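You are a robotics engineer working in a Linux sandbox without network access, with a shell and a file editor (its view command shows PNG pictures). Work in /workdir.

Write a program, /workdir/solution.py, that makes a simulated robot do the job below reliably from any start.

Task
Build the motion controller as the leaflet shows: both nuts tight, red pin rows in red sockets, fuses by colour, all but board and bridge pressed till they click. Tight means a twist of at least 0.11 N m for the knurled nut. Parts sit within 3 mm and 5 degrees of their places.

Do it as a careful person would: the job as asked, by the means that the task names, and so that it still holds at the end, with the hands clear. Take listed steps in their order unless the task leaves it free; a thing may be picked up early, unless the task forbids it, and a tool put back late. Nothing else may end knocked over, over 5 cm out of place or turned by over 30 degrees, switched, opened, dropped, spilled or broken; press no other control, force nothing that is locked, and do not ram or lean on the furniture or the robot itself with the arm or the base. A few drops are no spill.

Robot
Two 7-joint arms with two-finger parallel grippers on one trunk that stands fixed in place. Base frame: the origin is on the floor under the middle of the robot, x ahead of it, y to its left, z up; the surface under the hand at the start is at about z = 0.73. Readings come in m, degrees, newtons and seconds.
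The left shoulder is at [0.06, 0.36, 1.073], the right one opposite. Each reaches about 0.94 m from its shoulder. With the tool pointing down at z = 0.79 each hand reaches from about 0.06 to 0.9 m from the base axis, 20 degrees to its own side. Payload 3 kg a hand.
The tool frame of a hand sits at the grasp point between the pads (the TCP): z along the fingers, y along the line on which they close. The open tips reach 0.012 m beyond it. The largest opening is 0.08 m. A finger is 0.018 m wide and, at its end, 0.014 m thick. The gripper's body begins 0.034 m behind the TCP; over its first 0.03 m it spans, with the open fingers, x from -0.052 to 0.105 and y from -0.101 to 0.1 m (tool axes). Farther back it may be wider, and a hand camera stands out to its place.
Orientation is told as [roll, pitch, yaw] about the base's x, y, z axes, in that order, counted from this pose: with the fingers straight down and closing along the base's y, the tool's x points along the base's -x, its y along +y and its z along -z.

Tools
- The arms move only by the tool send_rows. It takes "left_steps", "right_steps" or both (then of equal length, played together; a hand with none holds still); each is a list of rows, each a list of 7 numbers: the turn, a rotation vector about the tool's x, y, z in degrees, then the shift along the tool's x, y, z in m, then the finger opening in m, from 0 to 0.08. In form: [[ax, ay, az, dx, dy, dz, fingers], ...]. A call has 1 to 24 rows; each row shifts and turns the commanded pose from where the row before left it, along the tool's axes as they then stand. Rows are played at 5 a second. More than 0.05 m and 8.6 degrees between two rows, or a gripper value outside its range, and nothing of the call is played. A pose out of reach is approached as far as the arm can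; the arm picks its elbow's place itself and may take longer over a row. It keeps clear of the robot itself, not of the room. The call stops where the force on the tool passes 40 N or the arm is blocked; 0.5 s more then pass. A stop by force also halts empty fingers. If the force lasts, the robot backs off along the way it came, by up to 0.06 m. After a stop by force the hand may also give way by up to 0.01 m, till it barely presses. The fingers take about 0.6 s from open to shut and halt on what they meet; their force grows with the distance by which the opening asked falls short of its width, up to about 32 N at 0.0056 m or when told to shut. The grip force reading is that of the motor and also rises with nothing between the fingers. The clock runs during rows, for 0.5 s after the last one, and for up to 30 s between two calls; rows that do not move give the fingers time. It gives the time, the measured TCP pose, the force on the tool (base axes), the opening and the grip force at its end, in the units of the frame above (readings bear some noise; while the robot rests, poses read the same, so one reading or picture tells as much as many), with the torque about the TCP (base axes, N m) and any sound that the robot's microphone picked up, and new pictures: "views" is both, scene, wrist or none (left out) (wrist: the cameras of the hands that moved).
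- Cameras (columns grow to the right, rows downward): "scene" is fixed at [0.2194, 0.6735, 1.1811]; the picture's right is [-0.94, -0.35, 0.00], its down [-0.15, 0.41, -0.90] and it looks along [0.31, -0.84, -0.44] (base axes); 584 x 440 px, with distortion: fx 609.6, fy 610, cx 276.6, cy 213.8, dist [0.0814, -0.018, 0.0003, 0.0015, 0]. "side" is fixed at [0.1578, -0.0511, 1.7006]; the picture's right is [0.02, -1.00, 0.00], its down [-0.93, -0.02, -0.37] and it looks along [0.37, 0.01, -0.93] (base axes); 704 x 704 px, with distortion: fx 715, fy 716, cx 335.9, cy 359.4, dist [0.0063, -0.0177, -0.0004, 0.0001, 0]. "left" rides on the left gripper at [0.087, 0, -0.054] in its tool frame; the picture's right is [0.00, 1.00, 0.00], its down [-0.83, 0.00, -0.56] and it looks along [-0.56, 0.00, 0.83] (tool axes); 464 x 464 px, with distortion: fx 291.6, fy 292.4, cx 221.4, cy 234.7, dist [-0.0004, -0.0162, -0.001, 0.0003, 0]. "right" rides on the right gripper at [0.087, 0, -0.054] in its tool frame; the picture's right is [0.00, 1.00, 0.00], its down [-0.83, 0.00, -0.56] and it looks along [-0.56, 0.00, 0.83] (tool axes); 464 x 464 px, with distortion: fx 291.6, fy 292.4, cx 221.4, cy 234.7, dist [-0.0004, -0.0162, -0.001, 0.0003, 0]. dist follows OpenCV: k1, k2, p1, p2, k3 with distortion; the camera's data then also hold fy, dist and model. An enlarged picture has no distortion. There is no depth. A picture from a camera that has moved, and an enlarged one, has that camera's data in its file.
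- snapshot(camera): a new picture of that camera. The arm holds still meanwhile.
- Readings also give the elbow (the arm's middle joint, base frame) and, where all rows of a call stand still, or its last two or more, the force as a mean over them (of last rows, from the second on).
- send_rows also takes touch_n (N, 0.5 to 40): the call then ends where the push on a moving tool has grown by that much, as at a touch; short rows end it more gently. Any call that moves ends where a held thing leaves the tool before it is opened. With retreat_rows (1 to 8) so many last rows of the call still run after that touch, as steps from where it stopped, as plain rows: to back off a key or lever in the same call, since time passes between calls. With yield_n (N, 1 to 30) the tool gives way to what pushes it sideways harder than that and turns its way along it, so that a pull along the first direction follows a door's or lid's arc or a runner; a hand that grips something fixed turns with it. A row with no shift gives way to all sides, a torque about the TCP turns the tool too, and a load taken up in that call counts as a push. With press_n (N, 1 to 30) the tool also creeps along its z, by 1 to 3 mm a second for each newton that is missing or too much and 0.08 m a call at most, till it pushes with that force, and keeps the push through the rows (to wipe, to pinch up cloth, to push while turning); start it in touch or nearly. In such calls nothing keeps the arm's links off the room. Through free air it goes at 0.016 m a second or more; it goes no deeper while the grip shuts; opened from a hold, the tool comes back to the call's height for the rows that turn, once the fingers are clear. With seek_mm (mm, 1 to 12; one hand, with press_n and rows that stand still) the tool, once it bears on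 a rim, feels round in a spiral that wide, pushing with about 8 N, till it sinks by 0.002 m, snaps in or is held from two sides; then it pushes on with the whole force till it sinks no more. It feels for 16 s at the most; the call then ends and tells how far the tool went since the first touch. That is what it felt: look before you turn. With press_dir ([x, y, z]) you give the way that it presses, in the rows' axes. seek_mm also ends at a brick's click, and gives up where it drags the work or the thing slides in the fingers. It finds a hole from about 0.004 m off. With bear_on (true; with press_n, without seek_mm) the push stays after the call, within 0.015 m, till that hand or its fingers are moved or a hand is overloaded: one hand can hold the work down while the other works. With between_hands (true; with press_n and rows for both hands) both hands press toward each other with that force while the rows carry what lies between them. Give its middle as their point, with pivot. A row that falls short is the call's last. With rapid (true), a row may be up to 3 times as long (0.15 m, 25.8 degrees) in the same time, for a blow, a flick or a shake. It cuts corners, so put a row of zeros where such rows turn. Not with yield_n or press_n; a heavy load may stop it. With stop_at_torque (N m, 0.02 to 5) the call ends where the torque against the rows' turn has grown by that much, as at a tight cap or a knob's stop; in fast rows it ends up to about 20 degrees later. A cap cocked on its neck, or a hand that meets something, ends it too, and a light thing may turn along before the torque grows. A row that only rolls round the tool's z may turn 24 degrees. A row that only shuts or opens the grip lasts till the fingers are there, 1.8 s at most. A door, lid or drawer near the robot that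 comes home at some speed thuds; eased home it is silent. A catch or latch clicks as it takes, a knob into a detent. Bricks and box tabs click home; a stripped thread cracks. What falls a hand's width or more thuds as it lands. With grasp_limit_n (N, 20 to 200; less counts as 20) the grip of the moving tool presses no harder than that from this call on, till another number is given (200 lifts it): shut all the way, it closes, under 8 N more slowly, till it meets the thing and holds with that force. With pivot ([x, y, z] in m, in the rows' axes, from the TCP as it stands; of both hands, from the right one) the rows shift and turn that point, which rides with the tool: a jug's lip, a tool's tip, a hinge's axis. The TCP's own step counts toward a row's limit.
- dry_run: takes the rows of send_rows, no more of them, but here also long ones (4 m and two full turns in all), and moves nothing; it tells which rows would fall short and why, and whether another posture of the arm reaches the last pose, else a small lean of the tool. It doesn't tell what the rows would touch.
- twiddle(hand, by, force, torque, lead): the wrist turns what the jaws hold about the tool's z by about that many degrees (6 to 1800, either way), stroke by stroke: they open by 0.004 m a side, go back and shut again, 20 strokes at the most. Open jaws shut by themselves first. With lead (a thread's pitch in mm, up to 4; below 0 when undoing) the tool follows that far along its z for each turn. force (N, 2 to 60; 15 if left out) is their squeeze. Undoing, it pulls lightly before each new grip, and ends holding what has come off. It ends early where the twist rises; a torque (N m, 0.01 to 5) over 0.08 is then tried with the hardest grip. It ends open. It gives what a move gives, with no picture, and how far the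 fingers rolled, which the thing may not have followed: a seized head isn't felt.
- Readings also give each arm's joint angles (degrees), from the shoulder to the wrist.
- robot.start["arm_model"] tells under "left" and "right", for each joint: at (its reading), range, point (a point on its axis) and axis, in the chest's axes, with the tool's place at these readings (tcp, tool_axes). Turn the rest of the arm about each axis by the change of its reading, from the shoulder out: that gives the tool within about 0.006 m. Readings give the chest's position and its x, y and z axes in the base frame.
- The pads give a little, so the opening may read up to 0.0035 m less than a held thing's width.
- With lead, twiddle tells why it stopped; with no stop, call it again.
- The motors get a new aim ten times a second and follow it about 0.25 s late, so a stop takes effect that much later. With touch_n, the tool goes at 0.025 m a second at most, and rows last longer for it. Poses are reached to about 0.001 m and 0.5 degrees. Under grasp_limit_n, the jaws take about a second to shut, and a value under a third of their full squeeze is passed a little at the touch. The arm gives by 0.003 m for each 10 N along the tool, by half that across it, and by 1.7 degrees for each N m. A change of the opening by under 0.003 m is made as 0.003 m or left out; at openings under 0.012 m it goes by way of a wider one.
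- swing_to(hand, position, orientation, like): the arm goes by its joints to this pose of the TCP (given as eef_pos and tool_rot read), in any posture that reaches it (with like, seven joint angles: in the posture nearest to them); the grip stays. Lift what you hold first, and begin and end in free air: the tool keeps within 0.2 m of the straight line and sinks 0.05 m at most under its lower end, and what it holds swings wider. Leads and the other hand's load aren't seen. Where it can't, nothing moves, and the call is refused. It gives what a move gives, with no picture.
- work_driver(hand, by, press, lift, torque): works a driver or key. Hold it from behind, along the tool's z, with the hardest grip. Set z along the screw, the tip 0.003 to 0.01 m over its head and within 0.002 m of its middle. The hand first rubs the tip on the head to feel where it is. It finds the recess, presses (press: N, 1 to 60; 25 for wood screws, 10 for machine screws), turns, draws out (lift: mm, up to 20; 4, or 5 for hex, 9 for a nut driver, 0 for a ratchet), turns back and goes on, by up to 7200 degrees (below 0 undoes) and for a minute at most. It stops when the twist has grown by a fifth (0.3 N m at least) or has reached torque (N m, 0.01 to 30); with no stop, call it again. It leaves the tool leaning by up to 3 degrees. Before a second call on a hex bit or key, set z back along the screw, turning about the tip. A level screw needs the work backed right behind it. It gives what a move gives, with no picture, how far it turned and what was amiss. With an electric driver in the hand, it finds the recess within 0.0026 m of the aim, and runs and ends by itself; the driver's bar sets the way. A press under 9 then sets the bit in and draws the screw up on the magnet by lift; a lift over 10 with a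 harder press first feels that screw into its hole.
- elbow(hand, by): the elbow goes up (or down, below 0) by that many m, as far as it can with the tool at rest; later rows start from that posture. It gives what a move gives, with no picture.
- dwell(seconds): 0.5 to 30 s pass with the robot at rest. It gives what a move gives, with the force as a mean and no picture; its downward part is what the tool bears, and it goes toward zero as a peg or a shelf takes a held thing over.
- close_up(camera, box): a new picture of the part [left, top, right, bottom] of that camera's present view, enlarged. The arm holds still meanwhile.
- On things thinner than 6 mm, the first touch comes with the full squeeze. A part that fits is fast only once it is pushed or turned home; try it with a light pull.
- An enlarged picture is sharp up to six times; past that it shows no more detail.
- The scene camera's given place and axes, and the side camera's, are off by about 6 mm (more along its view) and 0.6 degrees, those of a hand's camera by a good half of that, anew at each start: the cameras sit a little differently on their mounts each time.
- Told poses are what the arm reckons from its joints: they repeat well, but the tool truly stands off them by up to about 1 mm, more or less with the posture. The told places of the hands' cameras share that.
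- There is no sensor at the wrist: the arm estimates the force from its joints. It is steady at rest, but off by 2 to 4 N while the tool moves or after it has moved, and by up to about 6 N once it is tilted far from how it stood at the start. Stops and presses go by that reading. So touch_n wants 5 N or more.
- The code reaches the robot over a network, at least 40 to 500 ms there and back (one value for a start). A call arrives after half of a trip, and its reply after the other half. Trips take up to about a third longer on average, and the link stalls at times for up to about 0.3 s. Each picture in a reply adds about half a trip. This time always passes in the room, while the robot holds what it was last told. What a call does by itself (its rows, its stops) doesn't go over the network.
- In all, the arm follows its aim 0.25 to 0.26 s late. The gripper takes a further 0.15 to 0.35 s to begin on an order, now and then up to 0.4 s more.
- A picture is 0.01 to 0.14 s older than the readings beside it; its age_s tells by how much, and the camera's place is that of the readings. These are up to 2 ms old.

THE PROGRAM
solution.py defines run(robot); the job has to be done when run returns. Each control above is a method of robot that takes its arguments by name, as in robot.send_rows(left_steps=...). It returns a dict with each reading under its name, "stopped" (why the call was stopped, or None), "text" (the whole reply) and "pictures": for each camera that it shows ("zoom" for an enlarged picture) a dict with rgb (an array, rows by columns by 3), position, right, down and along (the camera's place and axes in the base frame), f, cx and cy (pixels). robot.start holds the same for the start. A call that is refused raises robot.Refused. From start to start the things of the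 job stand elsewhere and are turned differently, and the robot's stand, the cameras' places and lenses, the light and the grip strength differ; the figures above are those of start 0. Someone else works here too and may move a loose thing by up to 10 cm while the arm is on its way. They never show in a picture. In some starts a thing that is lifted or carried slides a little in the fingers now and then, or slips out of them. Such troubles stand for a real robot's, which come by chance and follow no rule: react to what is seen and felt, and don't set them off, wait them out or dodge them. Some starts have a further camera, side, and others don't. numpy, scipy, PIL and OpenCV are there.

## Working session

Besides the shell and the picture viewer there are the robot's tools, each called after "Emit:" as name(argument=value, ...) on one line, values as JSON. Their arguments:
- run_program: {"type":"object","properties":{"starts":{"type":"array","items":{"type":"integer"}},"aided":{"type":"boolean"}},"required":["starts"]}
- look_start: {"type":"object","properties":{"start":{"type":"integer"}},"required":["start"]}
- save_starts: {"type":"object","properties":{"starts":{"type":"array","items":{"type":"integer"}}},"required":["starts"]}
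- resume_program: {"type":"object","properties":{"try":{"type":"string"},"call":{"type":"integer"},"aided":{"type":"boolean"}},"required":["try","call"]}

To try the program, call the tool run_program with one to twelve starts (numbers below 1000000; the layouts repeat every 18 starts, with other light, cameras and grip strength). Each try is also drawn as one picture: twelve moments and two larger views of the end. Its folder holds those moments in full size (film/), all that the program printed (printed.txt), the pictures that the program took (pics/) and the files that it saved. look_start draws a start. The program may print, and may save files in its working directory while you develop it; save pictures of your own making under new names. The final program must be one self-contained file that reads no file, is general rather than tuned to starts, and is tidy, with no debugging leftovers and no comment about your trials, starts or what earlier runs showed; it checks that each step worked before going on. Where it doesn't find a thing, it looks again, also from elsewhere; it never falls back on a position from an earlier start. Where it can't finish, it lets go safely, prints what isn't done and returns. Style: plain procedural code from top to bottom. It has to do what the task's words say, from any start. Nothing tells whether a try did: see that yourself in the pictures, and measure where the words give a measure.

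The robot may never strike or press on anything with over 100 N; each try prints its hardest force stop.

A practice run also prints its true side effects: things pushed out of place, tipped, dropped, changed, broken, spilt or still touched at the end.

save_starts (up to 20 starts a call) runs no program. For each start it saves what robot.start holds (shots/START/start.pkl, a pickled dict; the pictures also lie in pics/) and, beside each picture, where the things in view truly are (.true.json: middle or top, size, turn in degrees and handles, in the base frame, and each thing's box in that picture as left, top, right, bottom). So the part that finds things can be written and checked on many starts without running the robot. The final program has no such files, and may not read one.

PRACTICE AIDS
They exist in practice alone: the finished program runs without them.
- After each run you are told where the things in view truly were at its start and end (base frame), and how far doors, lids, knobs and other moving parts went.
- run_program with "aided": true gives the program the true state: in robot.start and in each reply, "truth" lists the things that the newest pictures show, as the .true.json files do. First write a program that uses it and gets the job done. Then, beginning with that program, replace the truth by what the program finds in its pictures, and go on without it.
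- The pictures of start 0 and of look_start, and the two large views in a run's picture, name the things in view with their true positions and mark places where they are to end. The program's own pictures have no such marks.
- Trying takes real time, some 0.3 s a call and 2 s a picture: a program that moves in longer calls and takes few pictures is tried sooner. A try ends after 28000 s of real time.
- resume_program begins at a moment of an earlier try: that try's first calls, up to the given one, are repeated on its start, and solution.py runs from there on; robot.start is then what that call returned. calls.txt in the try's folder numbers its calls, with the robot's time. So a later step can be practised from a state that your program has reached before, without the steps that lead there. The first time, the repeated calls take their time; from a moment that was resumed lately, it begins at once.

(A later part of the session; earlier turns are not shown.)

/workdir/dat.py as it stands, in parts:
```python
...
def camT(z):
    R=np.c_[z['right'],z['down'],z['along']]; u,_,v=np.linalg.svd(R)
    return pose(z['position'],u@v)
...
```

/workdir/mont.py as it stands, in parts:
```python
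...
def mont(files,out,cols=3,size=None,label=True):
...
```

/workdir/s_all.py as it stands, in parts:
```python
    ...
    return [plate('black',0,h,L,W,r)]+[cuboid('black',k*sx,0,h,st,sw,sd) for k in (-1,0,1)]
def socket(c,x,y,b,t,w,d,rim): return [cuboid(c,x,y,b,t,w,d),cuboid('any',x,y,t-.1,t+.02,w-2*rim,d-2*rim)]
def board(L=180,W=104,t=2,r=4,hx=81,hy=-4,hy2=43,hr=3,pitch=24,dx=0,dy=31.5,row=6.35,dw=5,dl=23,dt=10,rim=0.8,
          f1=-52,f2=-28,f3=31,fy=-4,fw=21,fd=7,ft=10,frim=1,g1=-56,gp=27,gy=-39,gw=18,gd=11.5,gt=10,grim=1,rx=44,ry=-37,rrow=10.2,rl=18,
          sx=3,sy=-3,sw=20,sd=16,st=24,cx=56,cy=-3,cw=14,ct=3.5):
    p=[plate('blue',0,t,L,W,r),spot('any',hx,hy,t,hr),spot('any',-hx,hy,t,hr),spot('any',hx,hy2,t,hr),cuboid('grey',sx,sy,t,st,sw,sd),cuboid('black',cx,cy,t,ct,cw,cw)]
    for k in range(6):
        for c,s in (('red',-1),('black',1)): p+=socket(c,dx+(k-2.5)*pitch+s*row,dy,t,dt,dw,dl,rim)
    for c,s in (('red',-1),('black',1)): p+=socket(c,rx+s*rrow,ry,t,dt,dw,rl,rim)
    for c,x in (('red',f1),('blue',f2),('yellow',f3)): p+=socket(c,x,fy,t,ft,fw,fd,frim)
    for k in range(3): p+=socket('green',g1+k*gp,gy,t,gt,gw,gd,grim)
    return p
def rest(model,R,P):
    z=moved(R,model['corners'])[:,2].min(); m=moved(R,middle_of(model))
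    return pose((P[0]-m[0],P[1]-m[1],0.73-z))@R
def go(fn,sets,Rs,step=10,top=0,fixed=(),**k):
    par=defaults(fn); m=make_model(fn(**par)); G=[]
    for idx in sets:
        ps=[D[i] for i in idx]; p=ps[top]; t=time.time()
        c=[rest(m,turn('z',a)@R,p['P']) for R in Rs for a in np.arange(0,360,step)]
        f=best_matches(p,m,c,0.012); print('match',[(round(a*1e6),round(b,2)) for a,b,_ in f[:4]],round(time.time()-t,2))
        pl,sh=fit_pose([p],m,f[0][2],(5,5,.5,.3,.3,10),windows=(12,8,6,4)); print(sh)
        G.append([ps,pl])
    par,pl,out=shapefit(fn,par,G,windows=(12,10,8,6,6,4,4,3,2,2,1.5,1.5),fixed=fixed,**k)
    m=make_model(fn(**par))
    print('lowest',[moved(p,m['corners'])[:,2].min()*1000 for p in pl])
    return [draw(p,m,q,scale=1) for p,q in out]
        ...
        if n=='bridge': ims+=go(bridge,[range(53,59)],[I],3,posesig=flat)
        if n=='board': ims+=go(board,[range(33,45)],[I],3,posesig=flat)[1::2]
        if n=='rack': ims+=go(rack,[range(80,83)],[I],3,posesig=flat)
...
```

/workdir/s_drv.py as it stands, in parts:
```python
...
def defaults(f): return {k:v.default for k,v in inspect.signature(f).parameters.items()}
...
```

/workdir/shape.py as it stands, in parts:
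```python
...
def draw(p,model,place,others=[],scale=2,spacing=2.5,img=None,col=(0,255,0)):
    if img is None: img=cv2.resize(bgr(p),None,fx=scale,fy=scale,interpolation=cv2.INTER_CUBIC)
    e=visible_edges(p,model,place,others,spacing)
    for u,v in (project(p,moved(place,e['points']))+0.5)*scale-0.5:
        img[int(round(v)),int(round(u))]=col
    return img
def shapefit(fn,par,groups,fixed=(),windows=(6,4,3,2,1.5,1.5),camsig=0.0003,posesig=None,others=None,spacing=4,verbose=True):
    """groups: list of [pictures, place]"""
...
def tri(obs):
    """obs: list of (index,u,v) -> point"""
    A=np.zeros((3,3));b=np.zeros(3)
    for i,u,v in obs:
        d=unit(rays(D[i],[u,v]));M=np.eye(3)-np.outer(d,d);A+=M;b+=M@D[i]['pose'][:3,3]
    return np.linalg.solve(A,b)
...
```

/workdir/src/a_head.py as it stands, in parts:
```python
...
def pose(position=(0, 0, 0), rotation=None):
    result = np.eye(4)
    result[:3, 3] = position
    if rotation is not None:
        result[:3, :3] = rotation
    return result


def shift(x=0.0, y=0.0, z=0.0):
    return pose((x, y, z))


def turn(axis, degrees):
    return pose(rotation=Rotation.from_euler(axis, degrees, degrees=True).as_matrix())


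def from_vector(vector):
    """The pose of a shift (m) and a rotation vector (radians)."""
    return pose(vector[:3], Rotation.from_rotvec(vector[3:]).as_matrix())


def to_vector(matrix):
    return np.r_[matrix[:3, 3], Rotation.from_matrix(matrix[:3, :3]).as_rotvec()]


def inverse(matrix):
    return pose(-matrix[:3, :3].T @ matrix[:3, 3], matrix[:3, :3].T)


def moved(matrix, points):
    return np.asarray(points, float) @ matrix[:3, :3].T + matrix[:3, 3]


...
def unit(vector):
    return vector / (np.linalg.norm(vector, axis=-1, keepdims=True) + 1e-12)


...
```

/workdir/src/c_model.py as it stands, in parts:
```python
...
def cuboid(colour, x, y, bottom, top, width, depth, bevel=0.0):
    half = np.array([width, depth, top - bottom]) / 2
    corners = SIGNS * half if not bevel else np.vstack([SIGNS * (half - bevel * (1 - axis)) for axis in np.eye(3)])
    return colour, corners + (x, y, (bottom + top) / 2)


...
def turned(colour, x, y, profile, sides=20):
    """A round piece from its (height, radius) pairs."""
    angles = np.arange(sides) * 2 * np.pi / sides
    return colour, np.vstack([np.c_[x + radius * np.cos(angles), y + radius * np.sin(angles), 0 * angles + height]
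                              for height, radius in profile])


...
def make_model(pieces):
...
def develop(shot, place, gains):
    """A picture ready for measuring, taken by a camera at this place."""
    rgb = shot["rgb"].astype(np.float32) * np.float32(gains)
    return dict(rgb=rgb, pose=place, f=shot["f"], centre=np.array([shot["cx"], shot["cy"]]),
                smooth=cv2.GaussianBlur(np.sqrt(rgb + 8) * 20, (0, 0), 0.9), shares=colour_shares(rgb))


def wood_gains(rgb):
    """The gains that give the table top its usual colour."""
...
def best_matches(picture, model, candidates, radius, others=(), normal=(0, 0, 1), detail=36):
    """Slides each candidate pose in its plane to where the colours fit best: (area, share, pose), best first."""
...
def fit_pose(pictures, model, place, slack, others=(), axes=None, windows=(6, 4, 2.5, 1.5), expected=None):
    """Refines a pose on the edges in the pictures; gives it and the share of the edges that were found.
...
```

View /workdir/v/a.jpg

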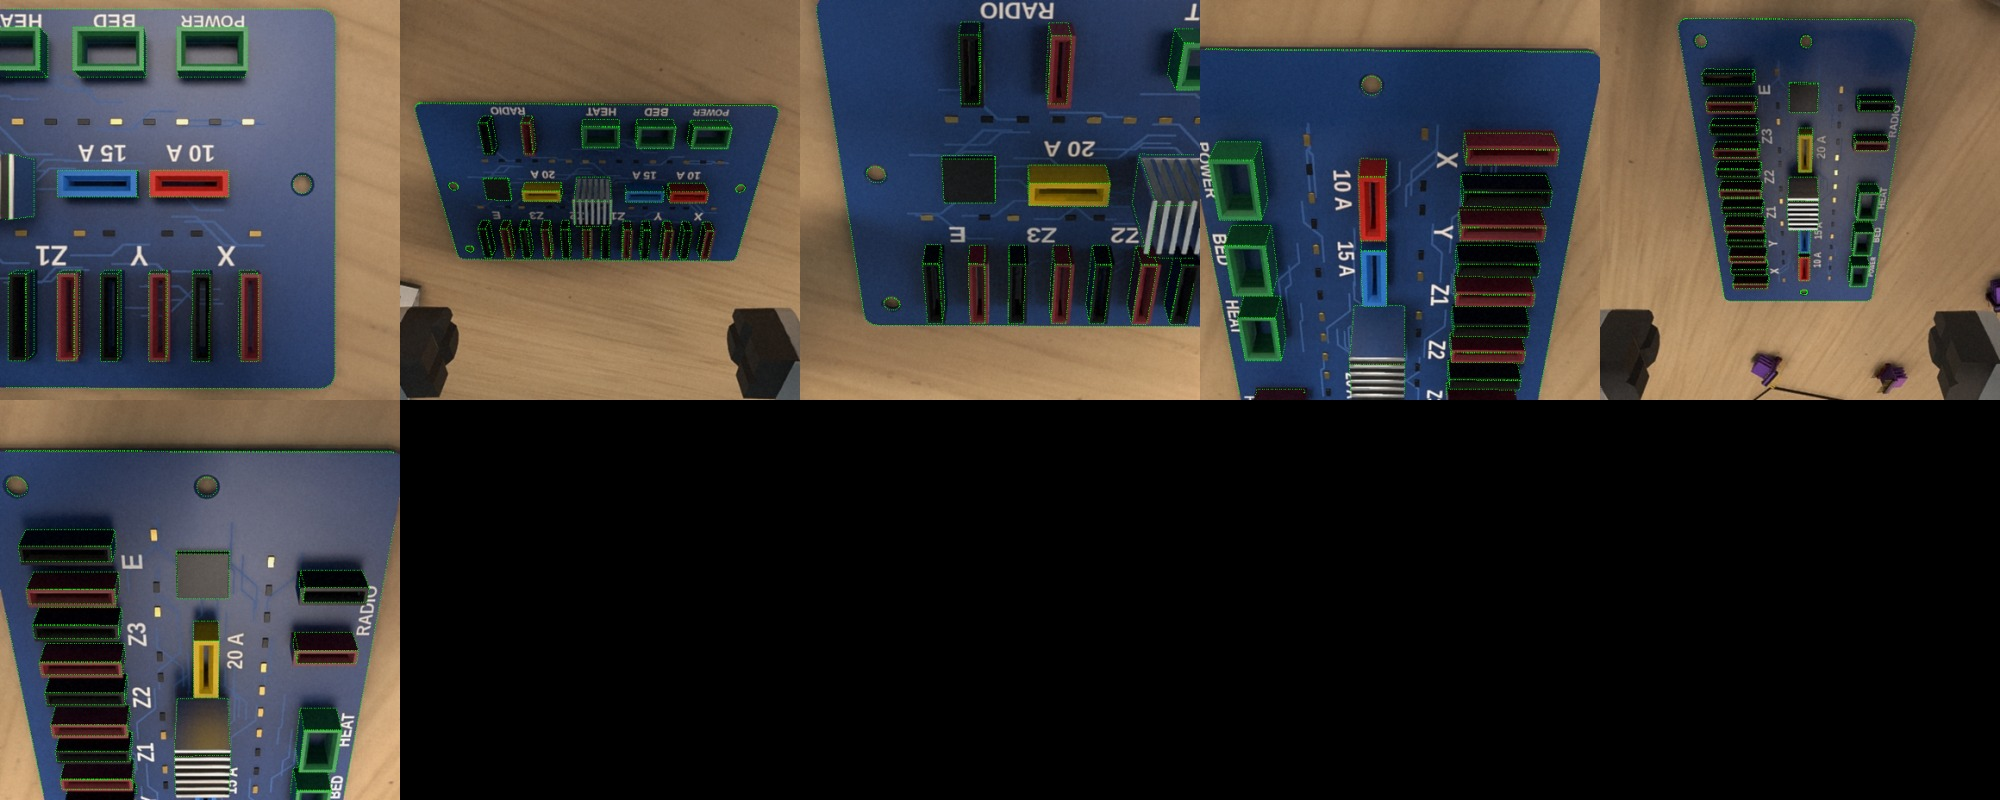

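View /workdir/v/c.jpg

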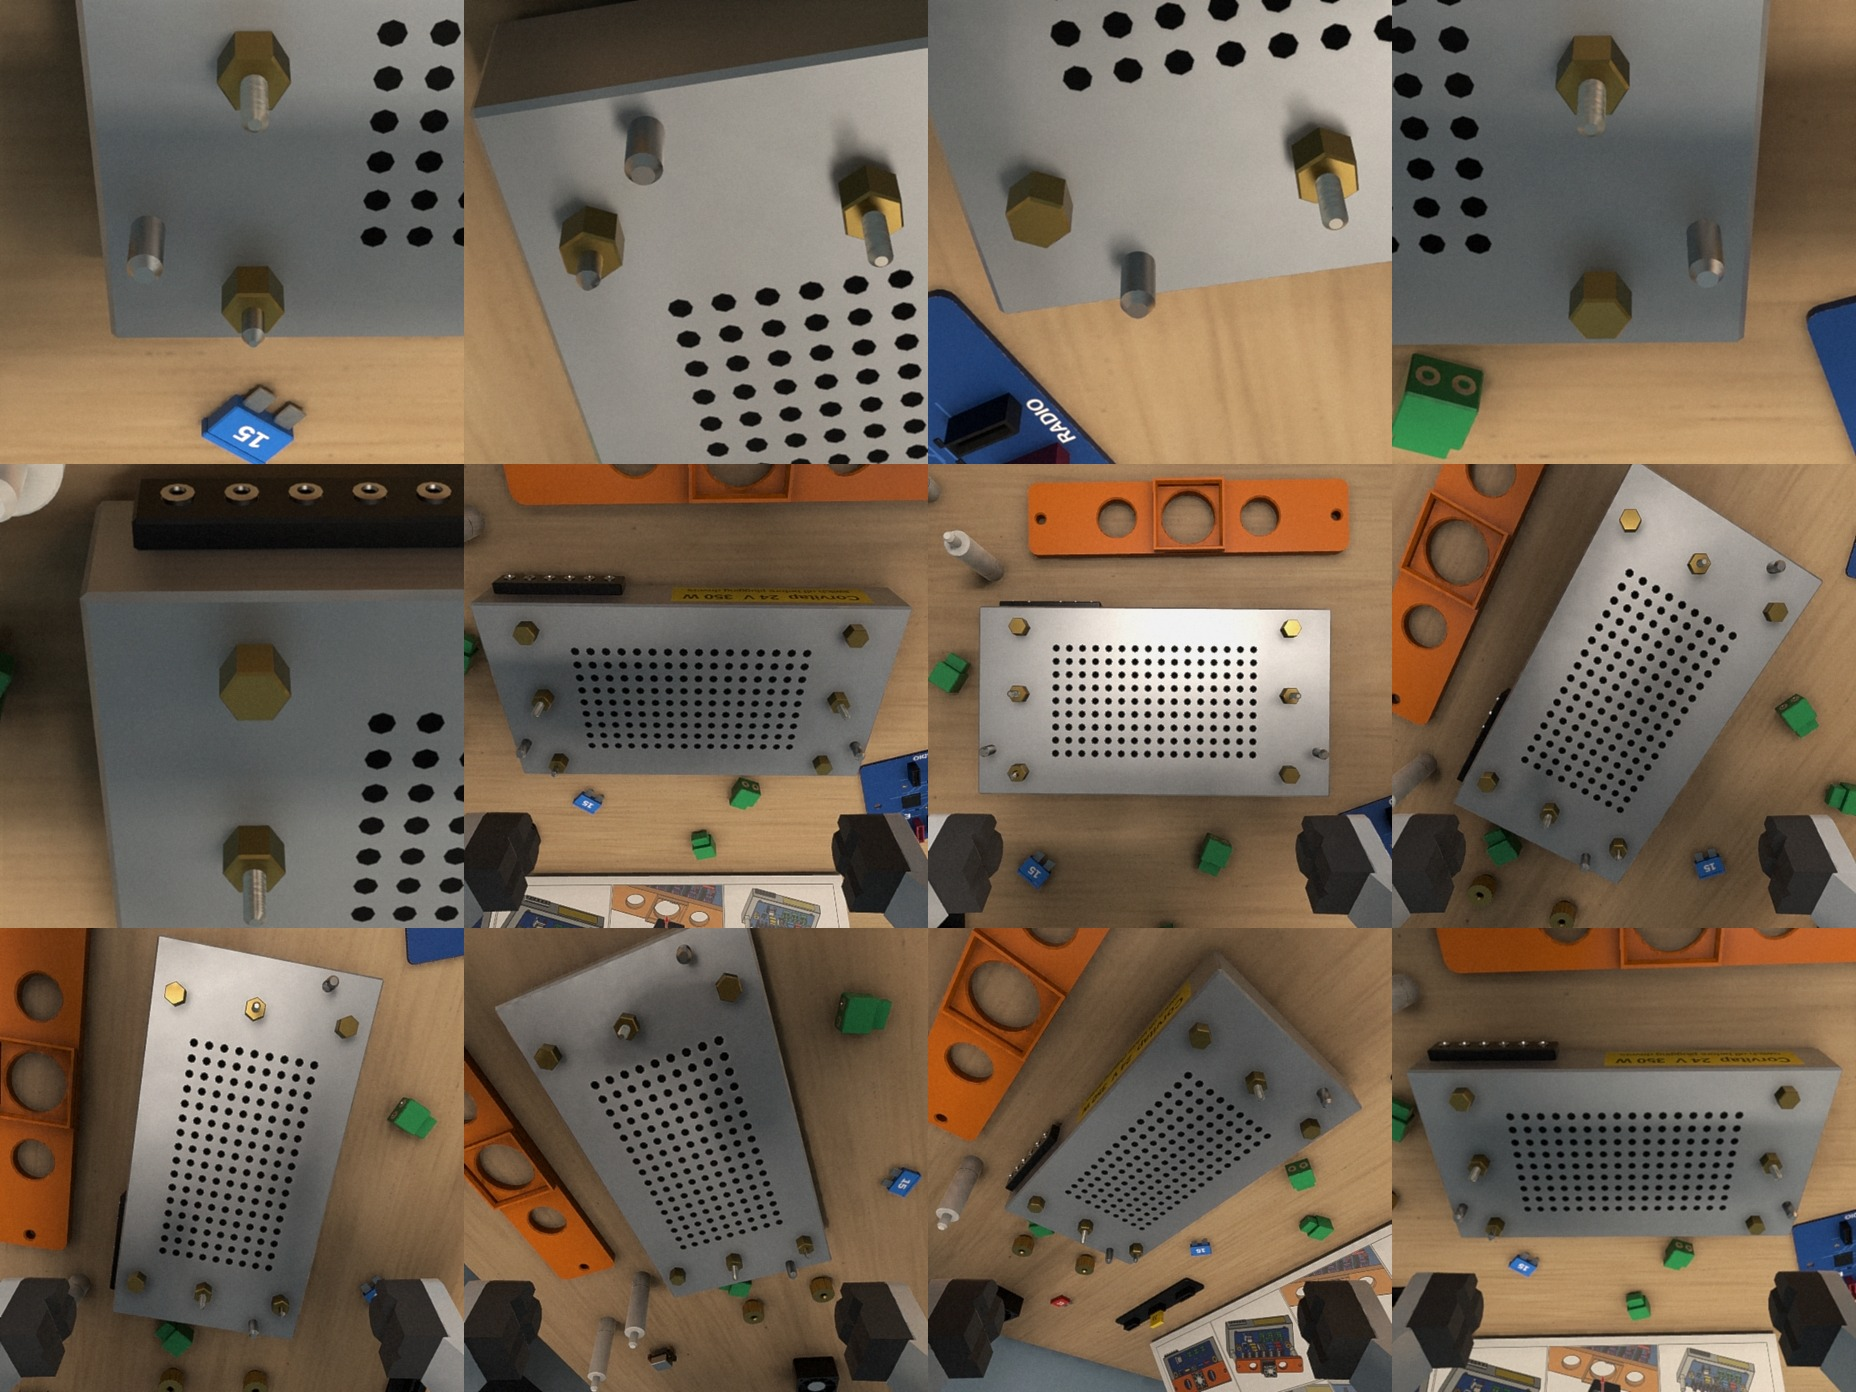

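```bash
cd /workdir && python3 - <<'EOF'
s=open('s_all.py').read()
s=s.replace("return [cuboid(c,x,y,b,t,w,d),cuboid('any',x,y,t-.1,t+.02,w-2*rim,d-2*rim)]","return [cuboid(c,x,y,b,t,w,d)]")
s=s.replace("t=2,r=4,hx=81,hy=-4,hy2=43,hr=3,pitch=24,dx=0,dy=31.5,row=6.35,dw=5,dl=23,dt=10","t=1.6,r=4,hx=81,hy=-4,hy2=43,hr=2.6,pitch=24,dx=0,dy=31,row=6.35,dw=5.2,dl=23,dt=10").replace("f1=-52,f2=-28,f3=31","f1=-50,f2=-26,f3=30").replace("rx=44,ry=-37,rrow=10.2,rl=18","rx=44,ry=-37,rrow=10.2,rl=18").replace("sx=3,sy=-3,sw=20","sx=2,sy=-3,sw=20")
s=s.replace("windows=(12,10,8,6,6,4,4,3,2,2,1.5,1.5)","windows=WIN").replace("def rest(","WIN=(4,3,3,2,2,1.5,1.5,1.5)\ndef rest(")
s=s.replace("go(board,[range(33,45)],[I],3,posesig=flat)","go(board,[range(33,45)],[I],3,posesig=flat,fixed=('t',))")
open('s_all.py','w').write(s)
EOF
python3 s_all.py board
cat > s_psu.py <<'EOF'
from s_all import *
def psu(L=215,W=114,bev=1,hx=81,hy=-4,y1=-43,y2=43,hr=6,hh=6,sr=2,s1=19,s2=20,lr=2,l1=11,l2=14,px=99,py=30,pr=3,p1=9,p2=10,tx=65,tw=66,td=9,t0=-25,t1=-13,dr=2.2):
    p=[cuboid('grey',0,0,-30,0,L,W,bev),cuboid('black',tx,-W/2-td/2,t0,t1,tw,td)]
    p+=[turned('brass',s*hx,y,[(0,hr),(hh,hr)],6) for s in (-1,1) for y in (y1,hy,y2)]
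    p+=[turned('any',s*hx,hy,[(hh,sr),(s1,sr),(s2,1)],12) for s in (-1,1)]+[turned('any',hx,y2,[(hh,lr),(l1,lr),(l2,0.7)],12)]
    p+=[turned('any',s*px,py,[(0,pr),(p1,pr),(p2,1.8)],12) for s in (-1,1)]
    p+=[turned('black',8*(i-7.5),8*(j-4),((-.1,dr),(.02,dr)),8) for i in range(16) for j in range(9)]
    return p
if __name__=='__main__':
    T=pose((0.5065,-0.131,0.7605))@turn('z',-90); Ti=inverse(T)
    for n,o in dict(stud=[(28,257,126),(29,881-464,262)],loc=[(28,253,342),(29,594-464,283)],pin=[(28,146,270),(29,644-464,175)],stud2=[(30,1336-928,223),(31,1591-1392,130)],pin2=[(30,1137-928,306),(31,1706-1392,279)],hexa=[(30,1039-928,218),(31,1601-1392,313)]).items(): print(n,moved(Ti,tri(o))*1000)
    par,pl,out=shapefit(psu,defaults(psu),[[D[28:33]+[D[i] for i in (6,7,8,9,10,20,21,22)],T]],windows=(3,3,6,6,5,4,3,2,2,1.5,1.5),posesig=[.01,.01,.003,.001,.001,.1])
    m=make_model(psu(**par))
    mont([draw(p,m,q,scale=1) for p,q in out[:6]]+[bgr(D[i]) for i in (0,2,4,5)],'v/a.jpg',5,400)
EOF
python3 s_psu.py
```

```text
== board
match [(3357, np.float64(0.21)), (3343, np.float64(0.2)), (1939, np.float64(0.12)), (1926, np.float64(0.11))] 0.46
0.6525573192239859
median resid 0.25 inl 0.7474851
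L=179.74(0.14), W=103.80(0.08), r=4.10(0.14), hx=80.85(0.07), hy=-3.98(0.05), hy2=42.81(0.08), hr=2.54(0.03), pitch=23.97(0.02), dx=-0.01(0.02), dy=31.00(0.03), row=6.33(0.01), dw=5.52(0.02), dl=22.73(0.03), dt=10.04(0.03), rim=0.80(0.50), f1=-49.92(0.06), f2=-26.01(0.05), f3=29.95(0.05), fy=-3.92(0.02), fw=20.57(0.05), fd=6.98(0.03), ft=10.61(0.05), frim=1.00(0.50), g1=-55.95(0.05), gp=26.97(0.03), gy=-38.87(0.04), gw=18.31(0.04), gd=11.26(0.03), gt=11.06(0.05), grim=1.00(0.50), rx=43.92(0.04), ry=-36.88(0.05), rrow=10.18(0.02), rl=17.56(0.06), sx=2.53(0.04), sy=-2.93(0.04), sw=18.81(0.06), sd=15.79(0.06), st=23.45(0.07), cx=55.90(0.06), cy=-2.95(0.04), cw=13.98(0.05), ct=2.90(0.09)
[602.185  93.914 730.542] [ -0.03   -0.025 -69.94 ]
cams [[-0.4, 0.2, -0.3], [-0.1, -0.3, -0.1], [0.5, 0.6, 0.1], [0.1, 0.2, 0.2], [-0.3, -0.6, -0.1], [0.3, 0.0, 0.2], [0.1, 0.2, -0.1], [-0.0, 0.0, -0.4], [0.0, 0.6, -0.5], [-0.2, -0.3, 0.3], [-0.2, -0.6, 0.1], [0.1, -0.0, 0.3]]
lowest [np.float64(730.4776504557224)]
stud [80.643 -2.842 20.833]
loc [81.303 42.993 17.6  ]
pin [98.613 30.826 13.615]
stud2 [-81.139  -3.211  20.842]
pin2 [-98.727  30.823  13.943]
hexa [-81.206  43.61    8.586]
median resid 0.13 inl 0.8257847
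L=213.80(0.08), W=113.10(0.07), bev=0.29(0.05), hx=80.98(0.03), hy=-3.87(0.03), y1=-44.00(0.07), y2=43.03(0.04), hr=5.45(0.02), hh=7.72(0.05), sr=1.94(0.03), s1=18.15(0.17), s2=19.74(0.31), lr=1.70(0.11), l1=11.00(0.45), l2=13.86(0.34), px=98.73(0.05), py=30.07(0.04), pr=3.04(0.03), p1=10.15(0.10), p2=10.00(0.50), tx=66.05(0.23), tw=66.51(0.42), td=7.07(0.08), t0=-25.05(0.40), t1=-13.30(0.20), dr=1.90(0.01)
[ 506.617 -131.536  762.268] [  0.055  -0.005 -90.031]
cams [[-0.5, -0.1, -1.1], [-0.9, -0.4, -0.5], [-0.3, -0.4, -0.2], [-0.3, -1.1, -1.1], [1.0, -0.1, 0.8], [1.0, 0.7, 0.9], [0.8, 0.9, 0.5], [0.5, 0.5, 0.7], [0.6, 0.7, 0.5], [0.5, 0.5, 0.5], [-0.6, -0.5, -0.5], [-0.9, -0.4, -0.3], [-0.8, -0.5, -0.2]]
```

View /workdir/v/a.jpg

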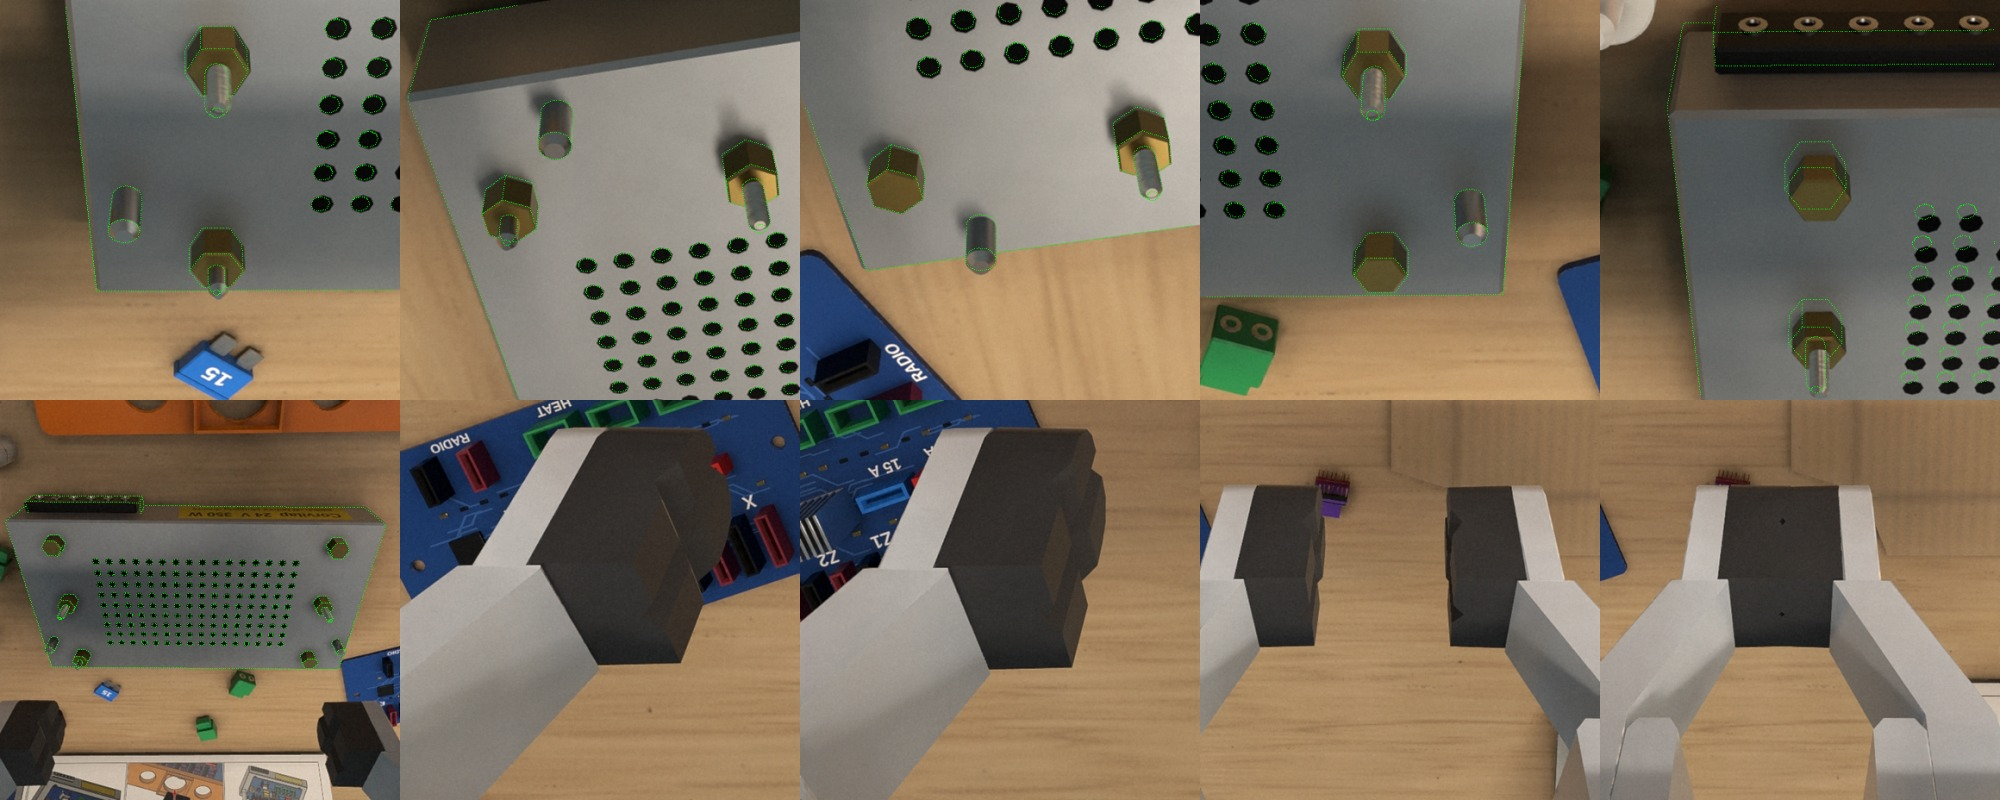

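```bash
cd /workdir && cat > s_fin.py <<'EOF'
from s_all import *
MOUNT=pose((0.087,0,-0.054),np.c_[[0,1,0],unit(np.array([-0.8269,0,-0.5623])),unit(np.array([-0.5623,0,0.8269]))])
def finger(px=8.75,py=9.7,z0=-6.5,z1=12,ty=14,y0=0,by0=8,by1=17,bx=8.9,cy0=17,cy1=28,cx=10.5,ch=1.):
    side=lambda y0,y1: np.array([(s*x,y,z) for s in (-1,1) for y in (y0,y1) for x,z in ((px,z0),(px,z1-ch),(px-ch,z1))])
    return [('black',side(y0,py)),('grey',side(py,ty)),
        ('grey',np.array([(s*x,y,z) for s in (-1,1) for x,y,z in ((bx,by0,z0),(bx,by1,z0),(cx,cy0,-22),(cx,cy1,-22))]))]
def both(gap):
    return lambda **k: [(c,(p+(0,gap/2,0))*(1,s,1)) for s in (1,-1) for c,p in finger(**k)]
if __name__=='__main__':
    Ts=[inverse(camT(RAW[i]))@pose(RAW[i]['tcp'],RAW[i]['R']) for i in range(0,83,3)]
    print(np.mean([to_vector(MOUNT@T) for T in Ts],0)*1000)
    ims=[]
    for base in (0,14):
        for i in range(base,base+6):
            p=D[i]; p['pose']=MOUNT@from_vector(HE[p['hand']]); g=p['gap']*1000
            m=make_model(both(g)())
            if i-base in (0,2,4,5): ims.append(draw(p,m,np.eye(4),scale=1))
    mont(ims,'v/a.jpg',4,464)
EOF
python3 s_fin.py
```

```text
[ 0.838 -0.104 -0.055 -1.524 -0.118 -0.701]
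```

View /workdir/v/a.jpg

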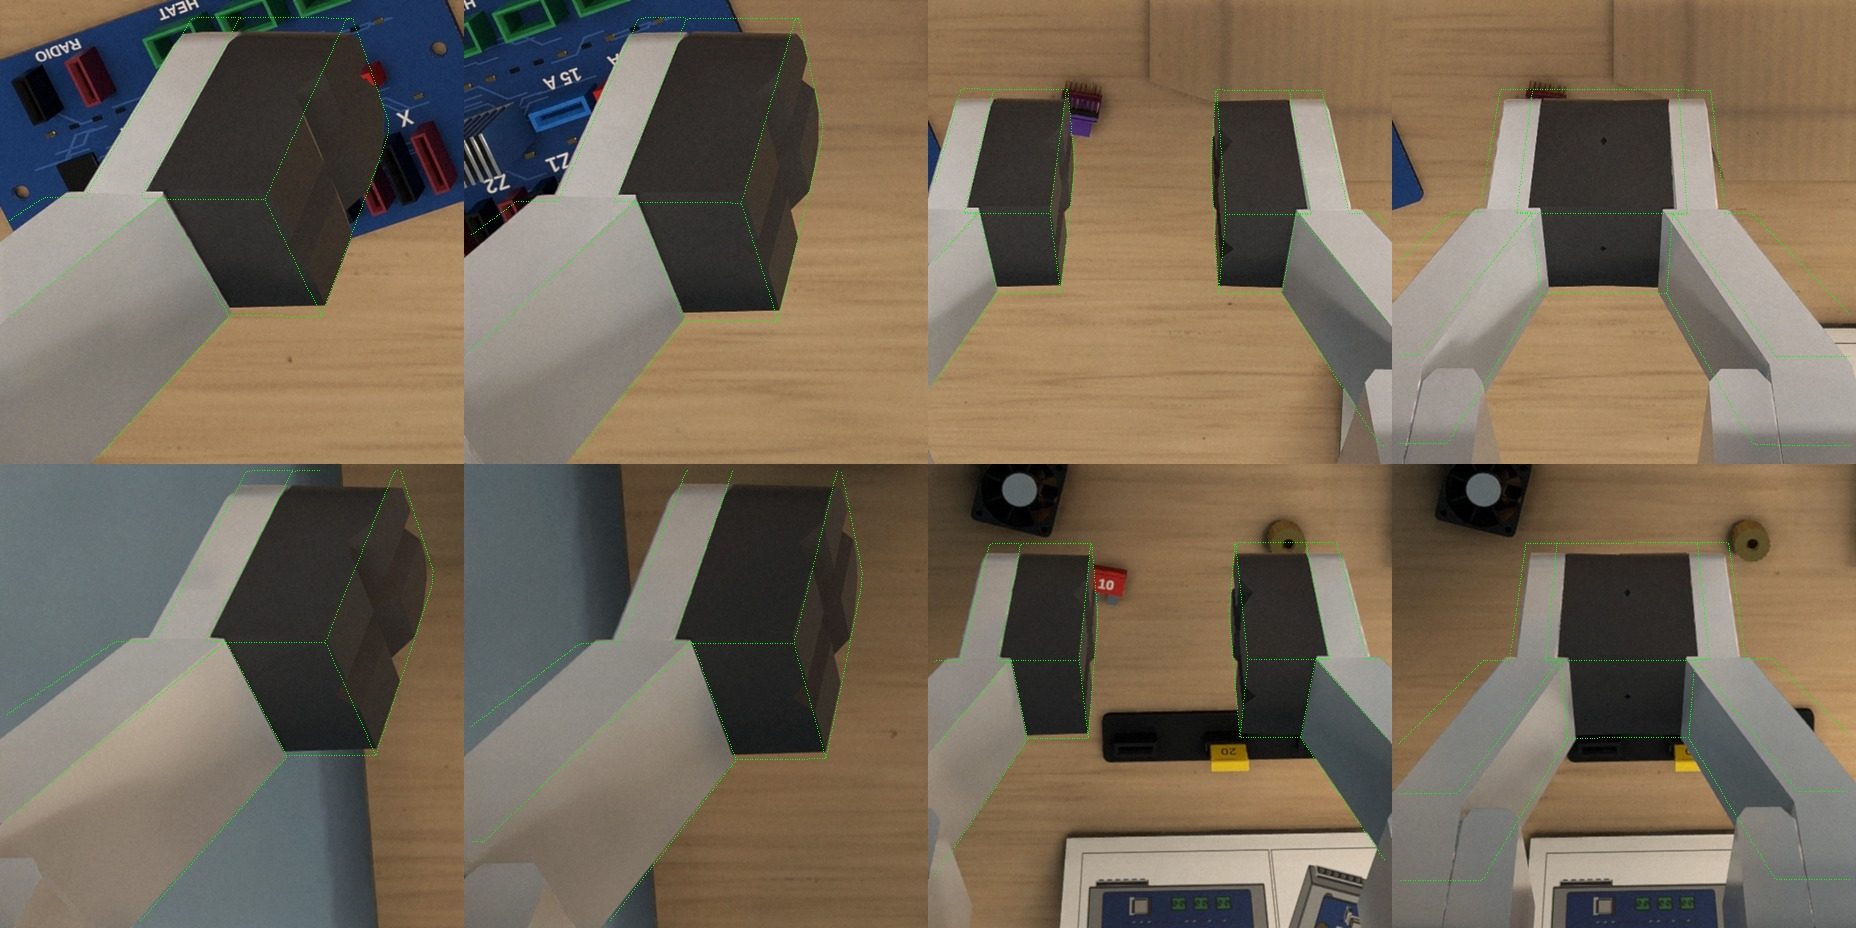

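```bash
cd /workdir && cat > t1.py <<'EOF'
from s_fin import *
def eef(S,h): return pose(S[h+'_eef_pos'],Rotation.from_euler('xyz',S[h+'_tool_rot'],degrees=True).as_matrix())@FINGERS_DOWN
for h in HANDS:
    V=[]
    for s in range(18):
        S=pickle.load(open(f'shots/{s}/start.pkl','rb'))
        V.append(to_vector(inverse(eef(S,h))@camT(S['pictures'][h])@inverse(MOUNT))*1000)
    print(h,np.mean(V,0),np.std(V,0))
    V=[to_vector(inverse(pose(z['tcp'],z['R']))@camT(z)@inverse(MOUNT))*1000 for z in RAW if z['hand']==h]
    print(h,np.mean(V,0),np.std(V,0))
print({k:v for k,v in S['pictures']['left'].items() if k!='rgb'})
print({k:v for k,v in S.items() if k not in('pictures','arm_model','text')})
EOF
python3 t1.py
```

```text
right [-0.561  0.121 -0.19   0.409  0.213  0.213] [0.978 1.123 0.214 1.331 0.744 0.879]
right [-1.062  0.364 -0.246  1.608  0.194  0.797] [0.442 0.77  0.322 1.032 1.488 1.249]
left [-0.282 -0.166  0.345  0.473  0.235  0.25 ] [0.521 0.491 0.18  0.891 0.861 1.054]
left [-0.265 -0.386  0.364  0.975 -0.404  0.861] [0.514 0.459 0.248 1.199 1.604 1.439]
{'position': array([ 0.529, -0.046,  1.14 ]), 'right': array([-0.001,  1.   , -0.001]), 'down': array([0.827, 0.002, 0.562]), 'along': array([ 0.562, -0.001, -0.827]), 'f': 291.6, 'cx': 221.4, 'cy': 234.7, 'fy': 292.4, 'dist': array([-0.   , -0.016, -0.001,  0.   ,  0.   ]), 'model': 'radial', 'age_s': 0.113}
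{'stopped': None, 'time_s': 0.0, 'left_eef_pos': [0.6147, -0.0458, 1.0865], 'left_tool_rot': [0.0, 0.0, 0.0], 'left_force': [0.0, 0.0, 0.0], 'left_wrist_torque': [0.0, 0.0, 0.0], 'left_finger_gap': 0.0801, 'left_grasp_force': 0.0, 'left_joint angles': [31.6, 25.1, 5.9, 81.7, -2.6, 73.4, 37.7], 'left_elbow': [0.2331, 0.2439, 1.3241], 'right_eef_pos': [0.3581, -0.4296, 1.0792], 'right_tool_rot': [-0.1, 0.2, 0.1], 'right_force': [0.0, 0.0, 0.0], 'right_wrist_torque': [0.0, 0.0, 0.0], 'right_finger_gap': 0.0801, 'right_grasp_force': 0.0, 'right_joint angles': [-11.5, -45.7, -1.4, 157.6, -1.2, 68.3, -12.1], 'right_elbow': [-0.106, -0.3279, 1.3529], 'chest position': [0.0002, 0.0002, 1.073], 'chest axes': [[1.0, 0.0004, 0.0], [-0.0004, 1.0, 0.0], [0.0, 0.0, 1.0]]}
```

```bash
cd /workdir && cat > t1.py <<'EOF'
from s_fin import *
G=[]
for base in (0,14):
    ps=[]
    for i in range(base,base+4):
        p=D[i]; s=np.sign(p['centre'][0]-232)
        p['pose']=shift(y=-s*(0.080-p['gap']+0.0001)/2)@MOUNT@from_vector(HE[p['hand']]); ps.append(p)
    G.append([ps,np.eye(4)])
par=defaults(finger); par.update(ch=2.5,px=8.5,cy1=25,bx=8.7,z0=-6.3,by1=16.5)
par,pl,out=shapefit(both(80),par,G,windows=(8,6,6,4,3,2,2,1.5),camsig=0.00003,fixed=('z1','y0'),posesig=[.001]*3+[.002]*3)
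m=make_model(both(80)(**par))
ims=[draw(p,m,q,scale=1) for p,q in out[:2]+out[4:6]]
def undist(z):
    K=np.array([[z['f'],0,z['cx']],[0,z['fy'],z['cy']],[0,0,1]]);N=K.copy();N[1,1]=z['f']
    return dict(z,rgb=cv2.undistort(z['rgb'],K,z['dist'],None,N))
V=[]
for s in range(18):
    S=pickle.load(open(f'shots/{s}/start.pkl','rb'))
    for h in HANDS:
        z=undist(S['pictures'][h]); p=develop(z,MOUNT,wood_gains(z['rgb']))
        ax=MOUNT[:3,:3]; way=unit(MOUNT[:3,3])
        f=best_matches(p,m,[pose(way*d*MM) for d in range(-8,9,2)],0.008,normal=way,detail=200)
        T,sh=fit_pose([p],m,f[0][2],(5,5,5,.3,.3,.3),windows=(5,4,3,2,1.5,1.5))
        v=to_vector(T); V.append(v); print(s,h,f[0][2][:3,3]*1000,round(f[0][1],2),v[:3]*1000,np.degrees(v[3:]),round(sh,2))
        if s in (4,13): ims.append(draw(p,m,T,scale=1))
V=np.array(V);print(V.mean(0)*1000,V.std(0)*1000)
mont(ims,'v/a.jpg',4,464)
EOF
python3 t1.py
```

```text
median resid 0.35 inl 0.5471702
px=8.24(0.03), py=9.90(0.03), z0=-5.70(0.04), ty=14.86(0.03), by0=8.21(0.02), by1=15.68(0.04), bx=9.05(0.02), cy0=17.51(0.04), cy1=25.31(0.07), cx=10.36(0.03), ch=1.97(0.07)
[-0.175 -0.038 -0.286] [-0.066  0.123 -0.109]
[ 0.177  0.046 -0.742] [-0.086  0.074 -0.054]
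cams [[-0.0, -0.0, -0.0], [0.0, 0.0, 0.0], [-0.0, 0.0, -0.0], [0.0, -0.0, -0.0], [0.0, 0.0, 0.0], [0.0, 0.0, 0.0], [-0.0, -0.0, -0.0], [0.0, -0.0, -0.0]]
0 right [-1.104  0.629  2.014] 0.7 [-2.324  0.294  3.442] [ 0.06   0.051 -0.084] 0.72
0 left [-0.864 -3.044 -1.391] 0.51 [-0.885 -2.933  0.61 ] [-0.148  0.034  0.083] 0.77
1 right [-0.528 -2.946 -4.644] 0.76 [-2.931 -3.33  -3.414] [ 0.021  0.048 -0.027] 0.72
1 left [ 0.02  -2.368 -3.76 ] 0.77 [-1.071 -2.612 -3.706] [ 0.102  0.025 -0.036] 0.78
2 right [ 4.288  0.    -4.469] 0.63 [ 3.503 -1.118 -3.71 ] [ 0.08  -0.02  -0.031] 0.39
2 left [ 1.755 -4.058 -4.757] 0.52 [ 0.1   -4.29  -1.607] [-0.005  0.031  0.015] 0.79
3 right [-2.485 -0.643  3.581] 0.84 [-2.36  -0.607  4.811] [ 0.275  0.01  -0.164] 0.73
3 left [-0.577  1.221 -0.93 ] 0.5 [ 0.259  1.892 -0.58 ] [-0.026  0.012 -0.002] 0.23
4 right [ 2.845  4.098 -3.001] 0.69 [ 2.376  4.131 -2.328] [ 0.097  0.043 -0.069] 0.81
4 left [ 4.203  1.099 -8.399] 0.41 [ 5.862  2.099 -8.179] [ 0.024  0.051 -0.005] 0.76
5 right [ 2.27  -0.604 -0.135] 0.72 [ 2.564 -1.013  0.259] [ 0.035  0.024 -0.065] 0.68
5 left [-2.791  0.     3.088] 0.69 [-3.046 -0.942  3.353] [-0.022  0.013  0.034] 0.22
6 right [1.172 4.337 1.888] 0.8 [1.596 4.387 2.566] [ 0.192  0.102 -0.161] 0.76
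6 left [ 5.098  0.    -3.164] 0.67 [ 5.362 -0.022 -2.215] [ 0.267  0.004 -0.155] 0.8
7 right [-3.096  3.201  2.597] 0.8 [-4.538  3.507  3.6  ] [-0.192  0.061  0.075] 0.75
7 left [ 2.845 -2.927 -3.001] 0.63 [ 2.365 -3.173 -0.372] [ 0.045  0.079 -0.057] 0.75
8 right [ 5.098 -2.879 -3.164] 0.69 [ 4.616 -2.766 -2.884] [-0.011  0.018 -0.019] 0.8
8 left [ 3.399 -2.942 -2.109] 0.72 [ 2.739 -3.655  0.638] [ 0.018  0.019 -0.01 ] 0.74
9 right [ 3.699 -0.547 -9.21 ] 0.53 [ 3.161 -1.464 -9.553] [-0.08   0.041  0.011] 0.73
9 left [ 1.674 -2.231 -8.681] 0.39 [ 1.627 -0.832 -5.412] [-0.324  0.06   0.165] 0.78
10 right [ 4.021  1.14  -4.899] 0.67 [ 3.843  0.099 -4.962] [-0.043 -0.05   0.096] 0.4
10 left [ 2.298 -0.583 -3.883] 0.68 [ 0.352 -0.536 -1.4  ] [-0.063  0.029  0.055] 0.78
11 right [-1.104 -1.258  2.014] 0.81 [-1.858 -1.822  3.007] [ 0.003  0.    -0.012] 0.74
11 left [-0.577  3.662 -0.93 ] 0.56 [ 0.596  3.804 -0.692] [ 0.072  0.021 -0.045] 0.77
12 right [ 3.121  0.587 -2.556] 0.67 [ 2.99   0.424 -2.306] [-0.118  0.065  0.045] 0.8
12 left [ 3.49   2.837 -5.754] 0.61 [ 2.117  2.86  -4.73 ] [ 0.187  0.056 -0.121] 0.76
13 right [-1.402  1.255  1.533] 0.79 [-1.178  1.118  2.341] [-0.017 -0.03  -0.022] 0.77
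13 left [-9.563 -1.947 -0.237] 0.48 [-10.286  -1.571   1.646] [ 0.024  0.009 -0.021] 0.23
14 right [-2.791  0.642  3.088] 0.78 [-1.845  0.604  3.09 ] [-0.126  0.039  0.072] 0.75
14 left [-8.654  0.654  1.226] 0.63 [-10.051   0.631   2.756] [ 0.118  0.007 -0.07 ] 0.23
15 right [ 4.557  1.719 -4.036] 0.61 [ 4.021  1.623 -3.52 ] [ 0.078  0.066 -0.058] 0.76
15 left [-2.581 -6.213 -0.366] 0.49 [-1.528 -6.952 -0.363] [ 0.009 -0.011 -0.005] 0.26
16 right [ 3.755  0.    -5.328] 0.67 [ 2.287 -0.286 -3.99 ] [ 0.031  0.04  -0.008] 0.79
16 left [ 3.399  0.588 -2.109] 0.58 [2.872 0.312 0.211] [ 0.028  0.038 -0.039] 0.7
17 right [-4.789 -0.653  3.662] 0.84 [-6.708 -1.355  5.498] [ 0.012  0.108 -0.035] 0.72
17 left [ 1.674  2.231 -8.681] 0.5 [-1.976  2.332 -7.985] [ 0.078  0.035 -0.04 ] 0.78
[ 0.073 -0.31  -1.002  0.33   0.548 -0.345] [3.775 2.5   3.691 2.019 0.571 1.223]
```

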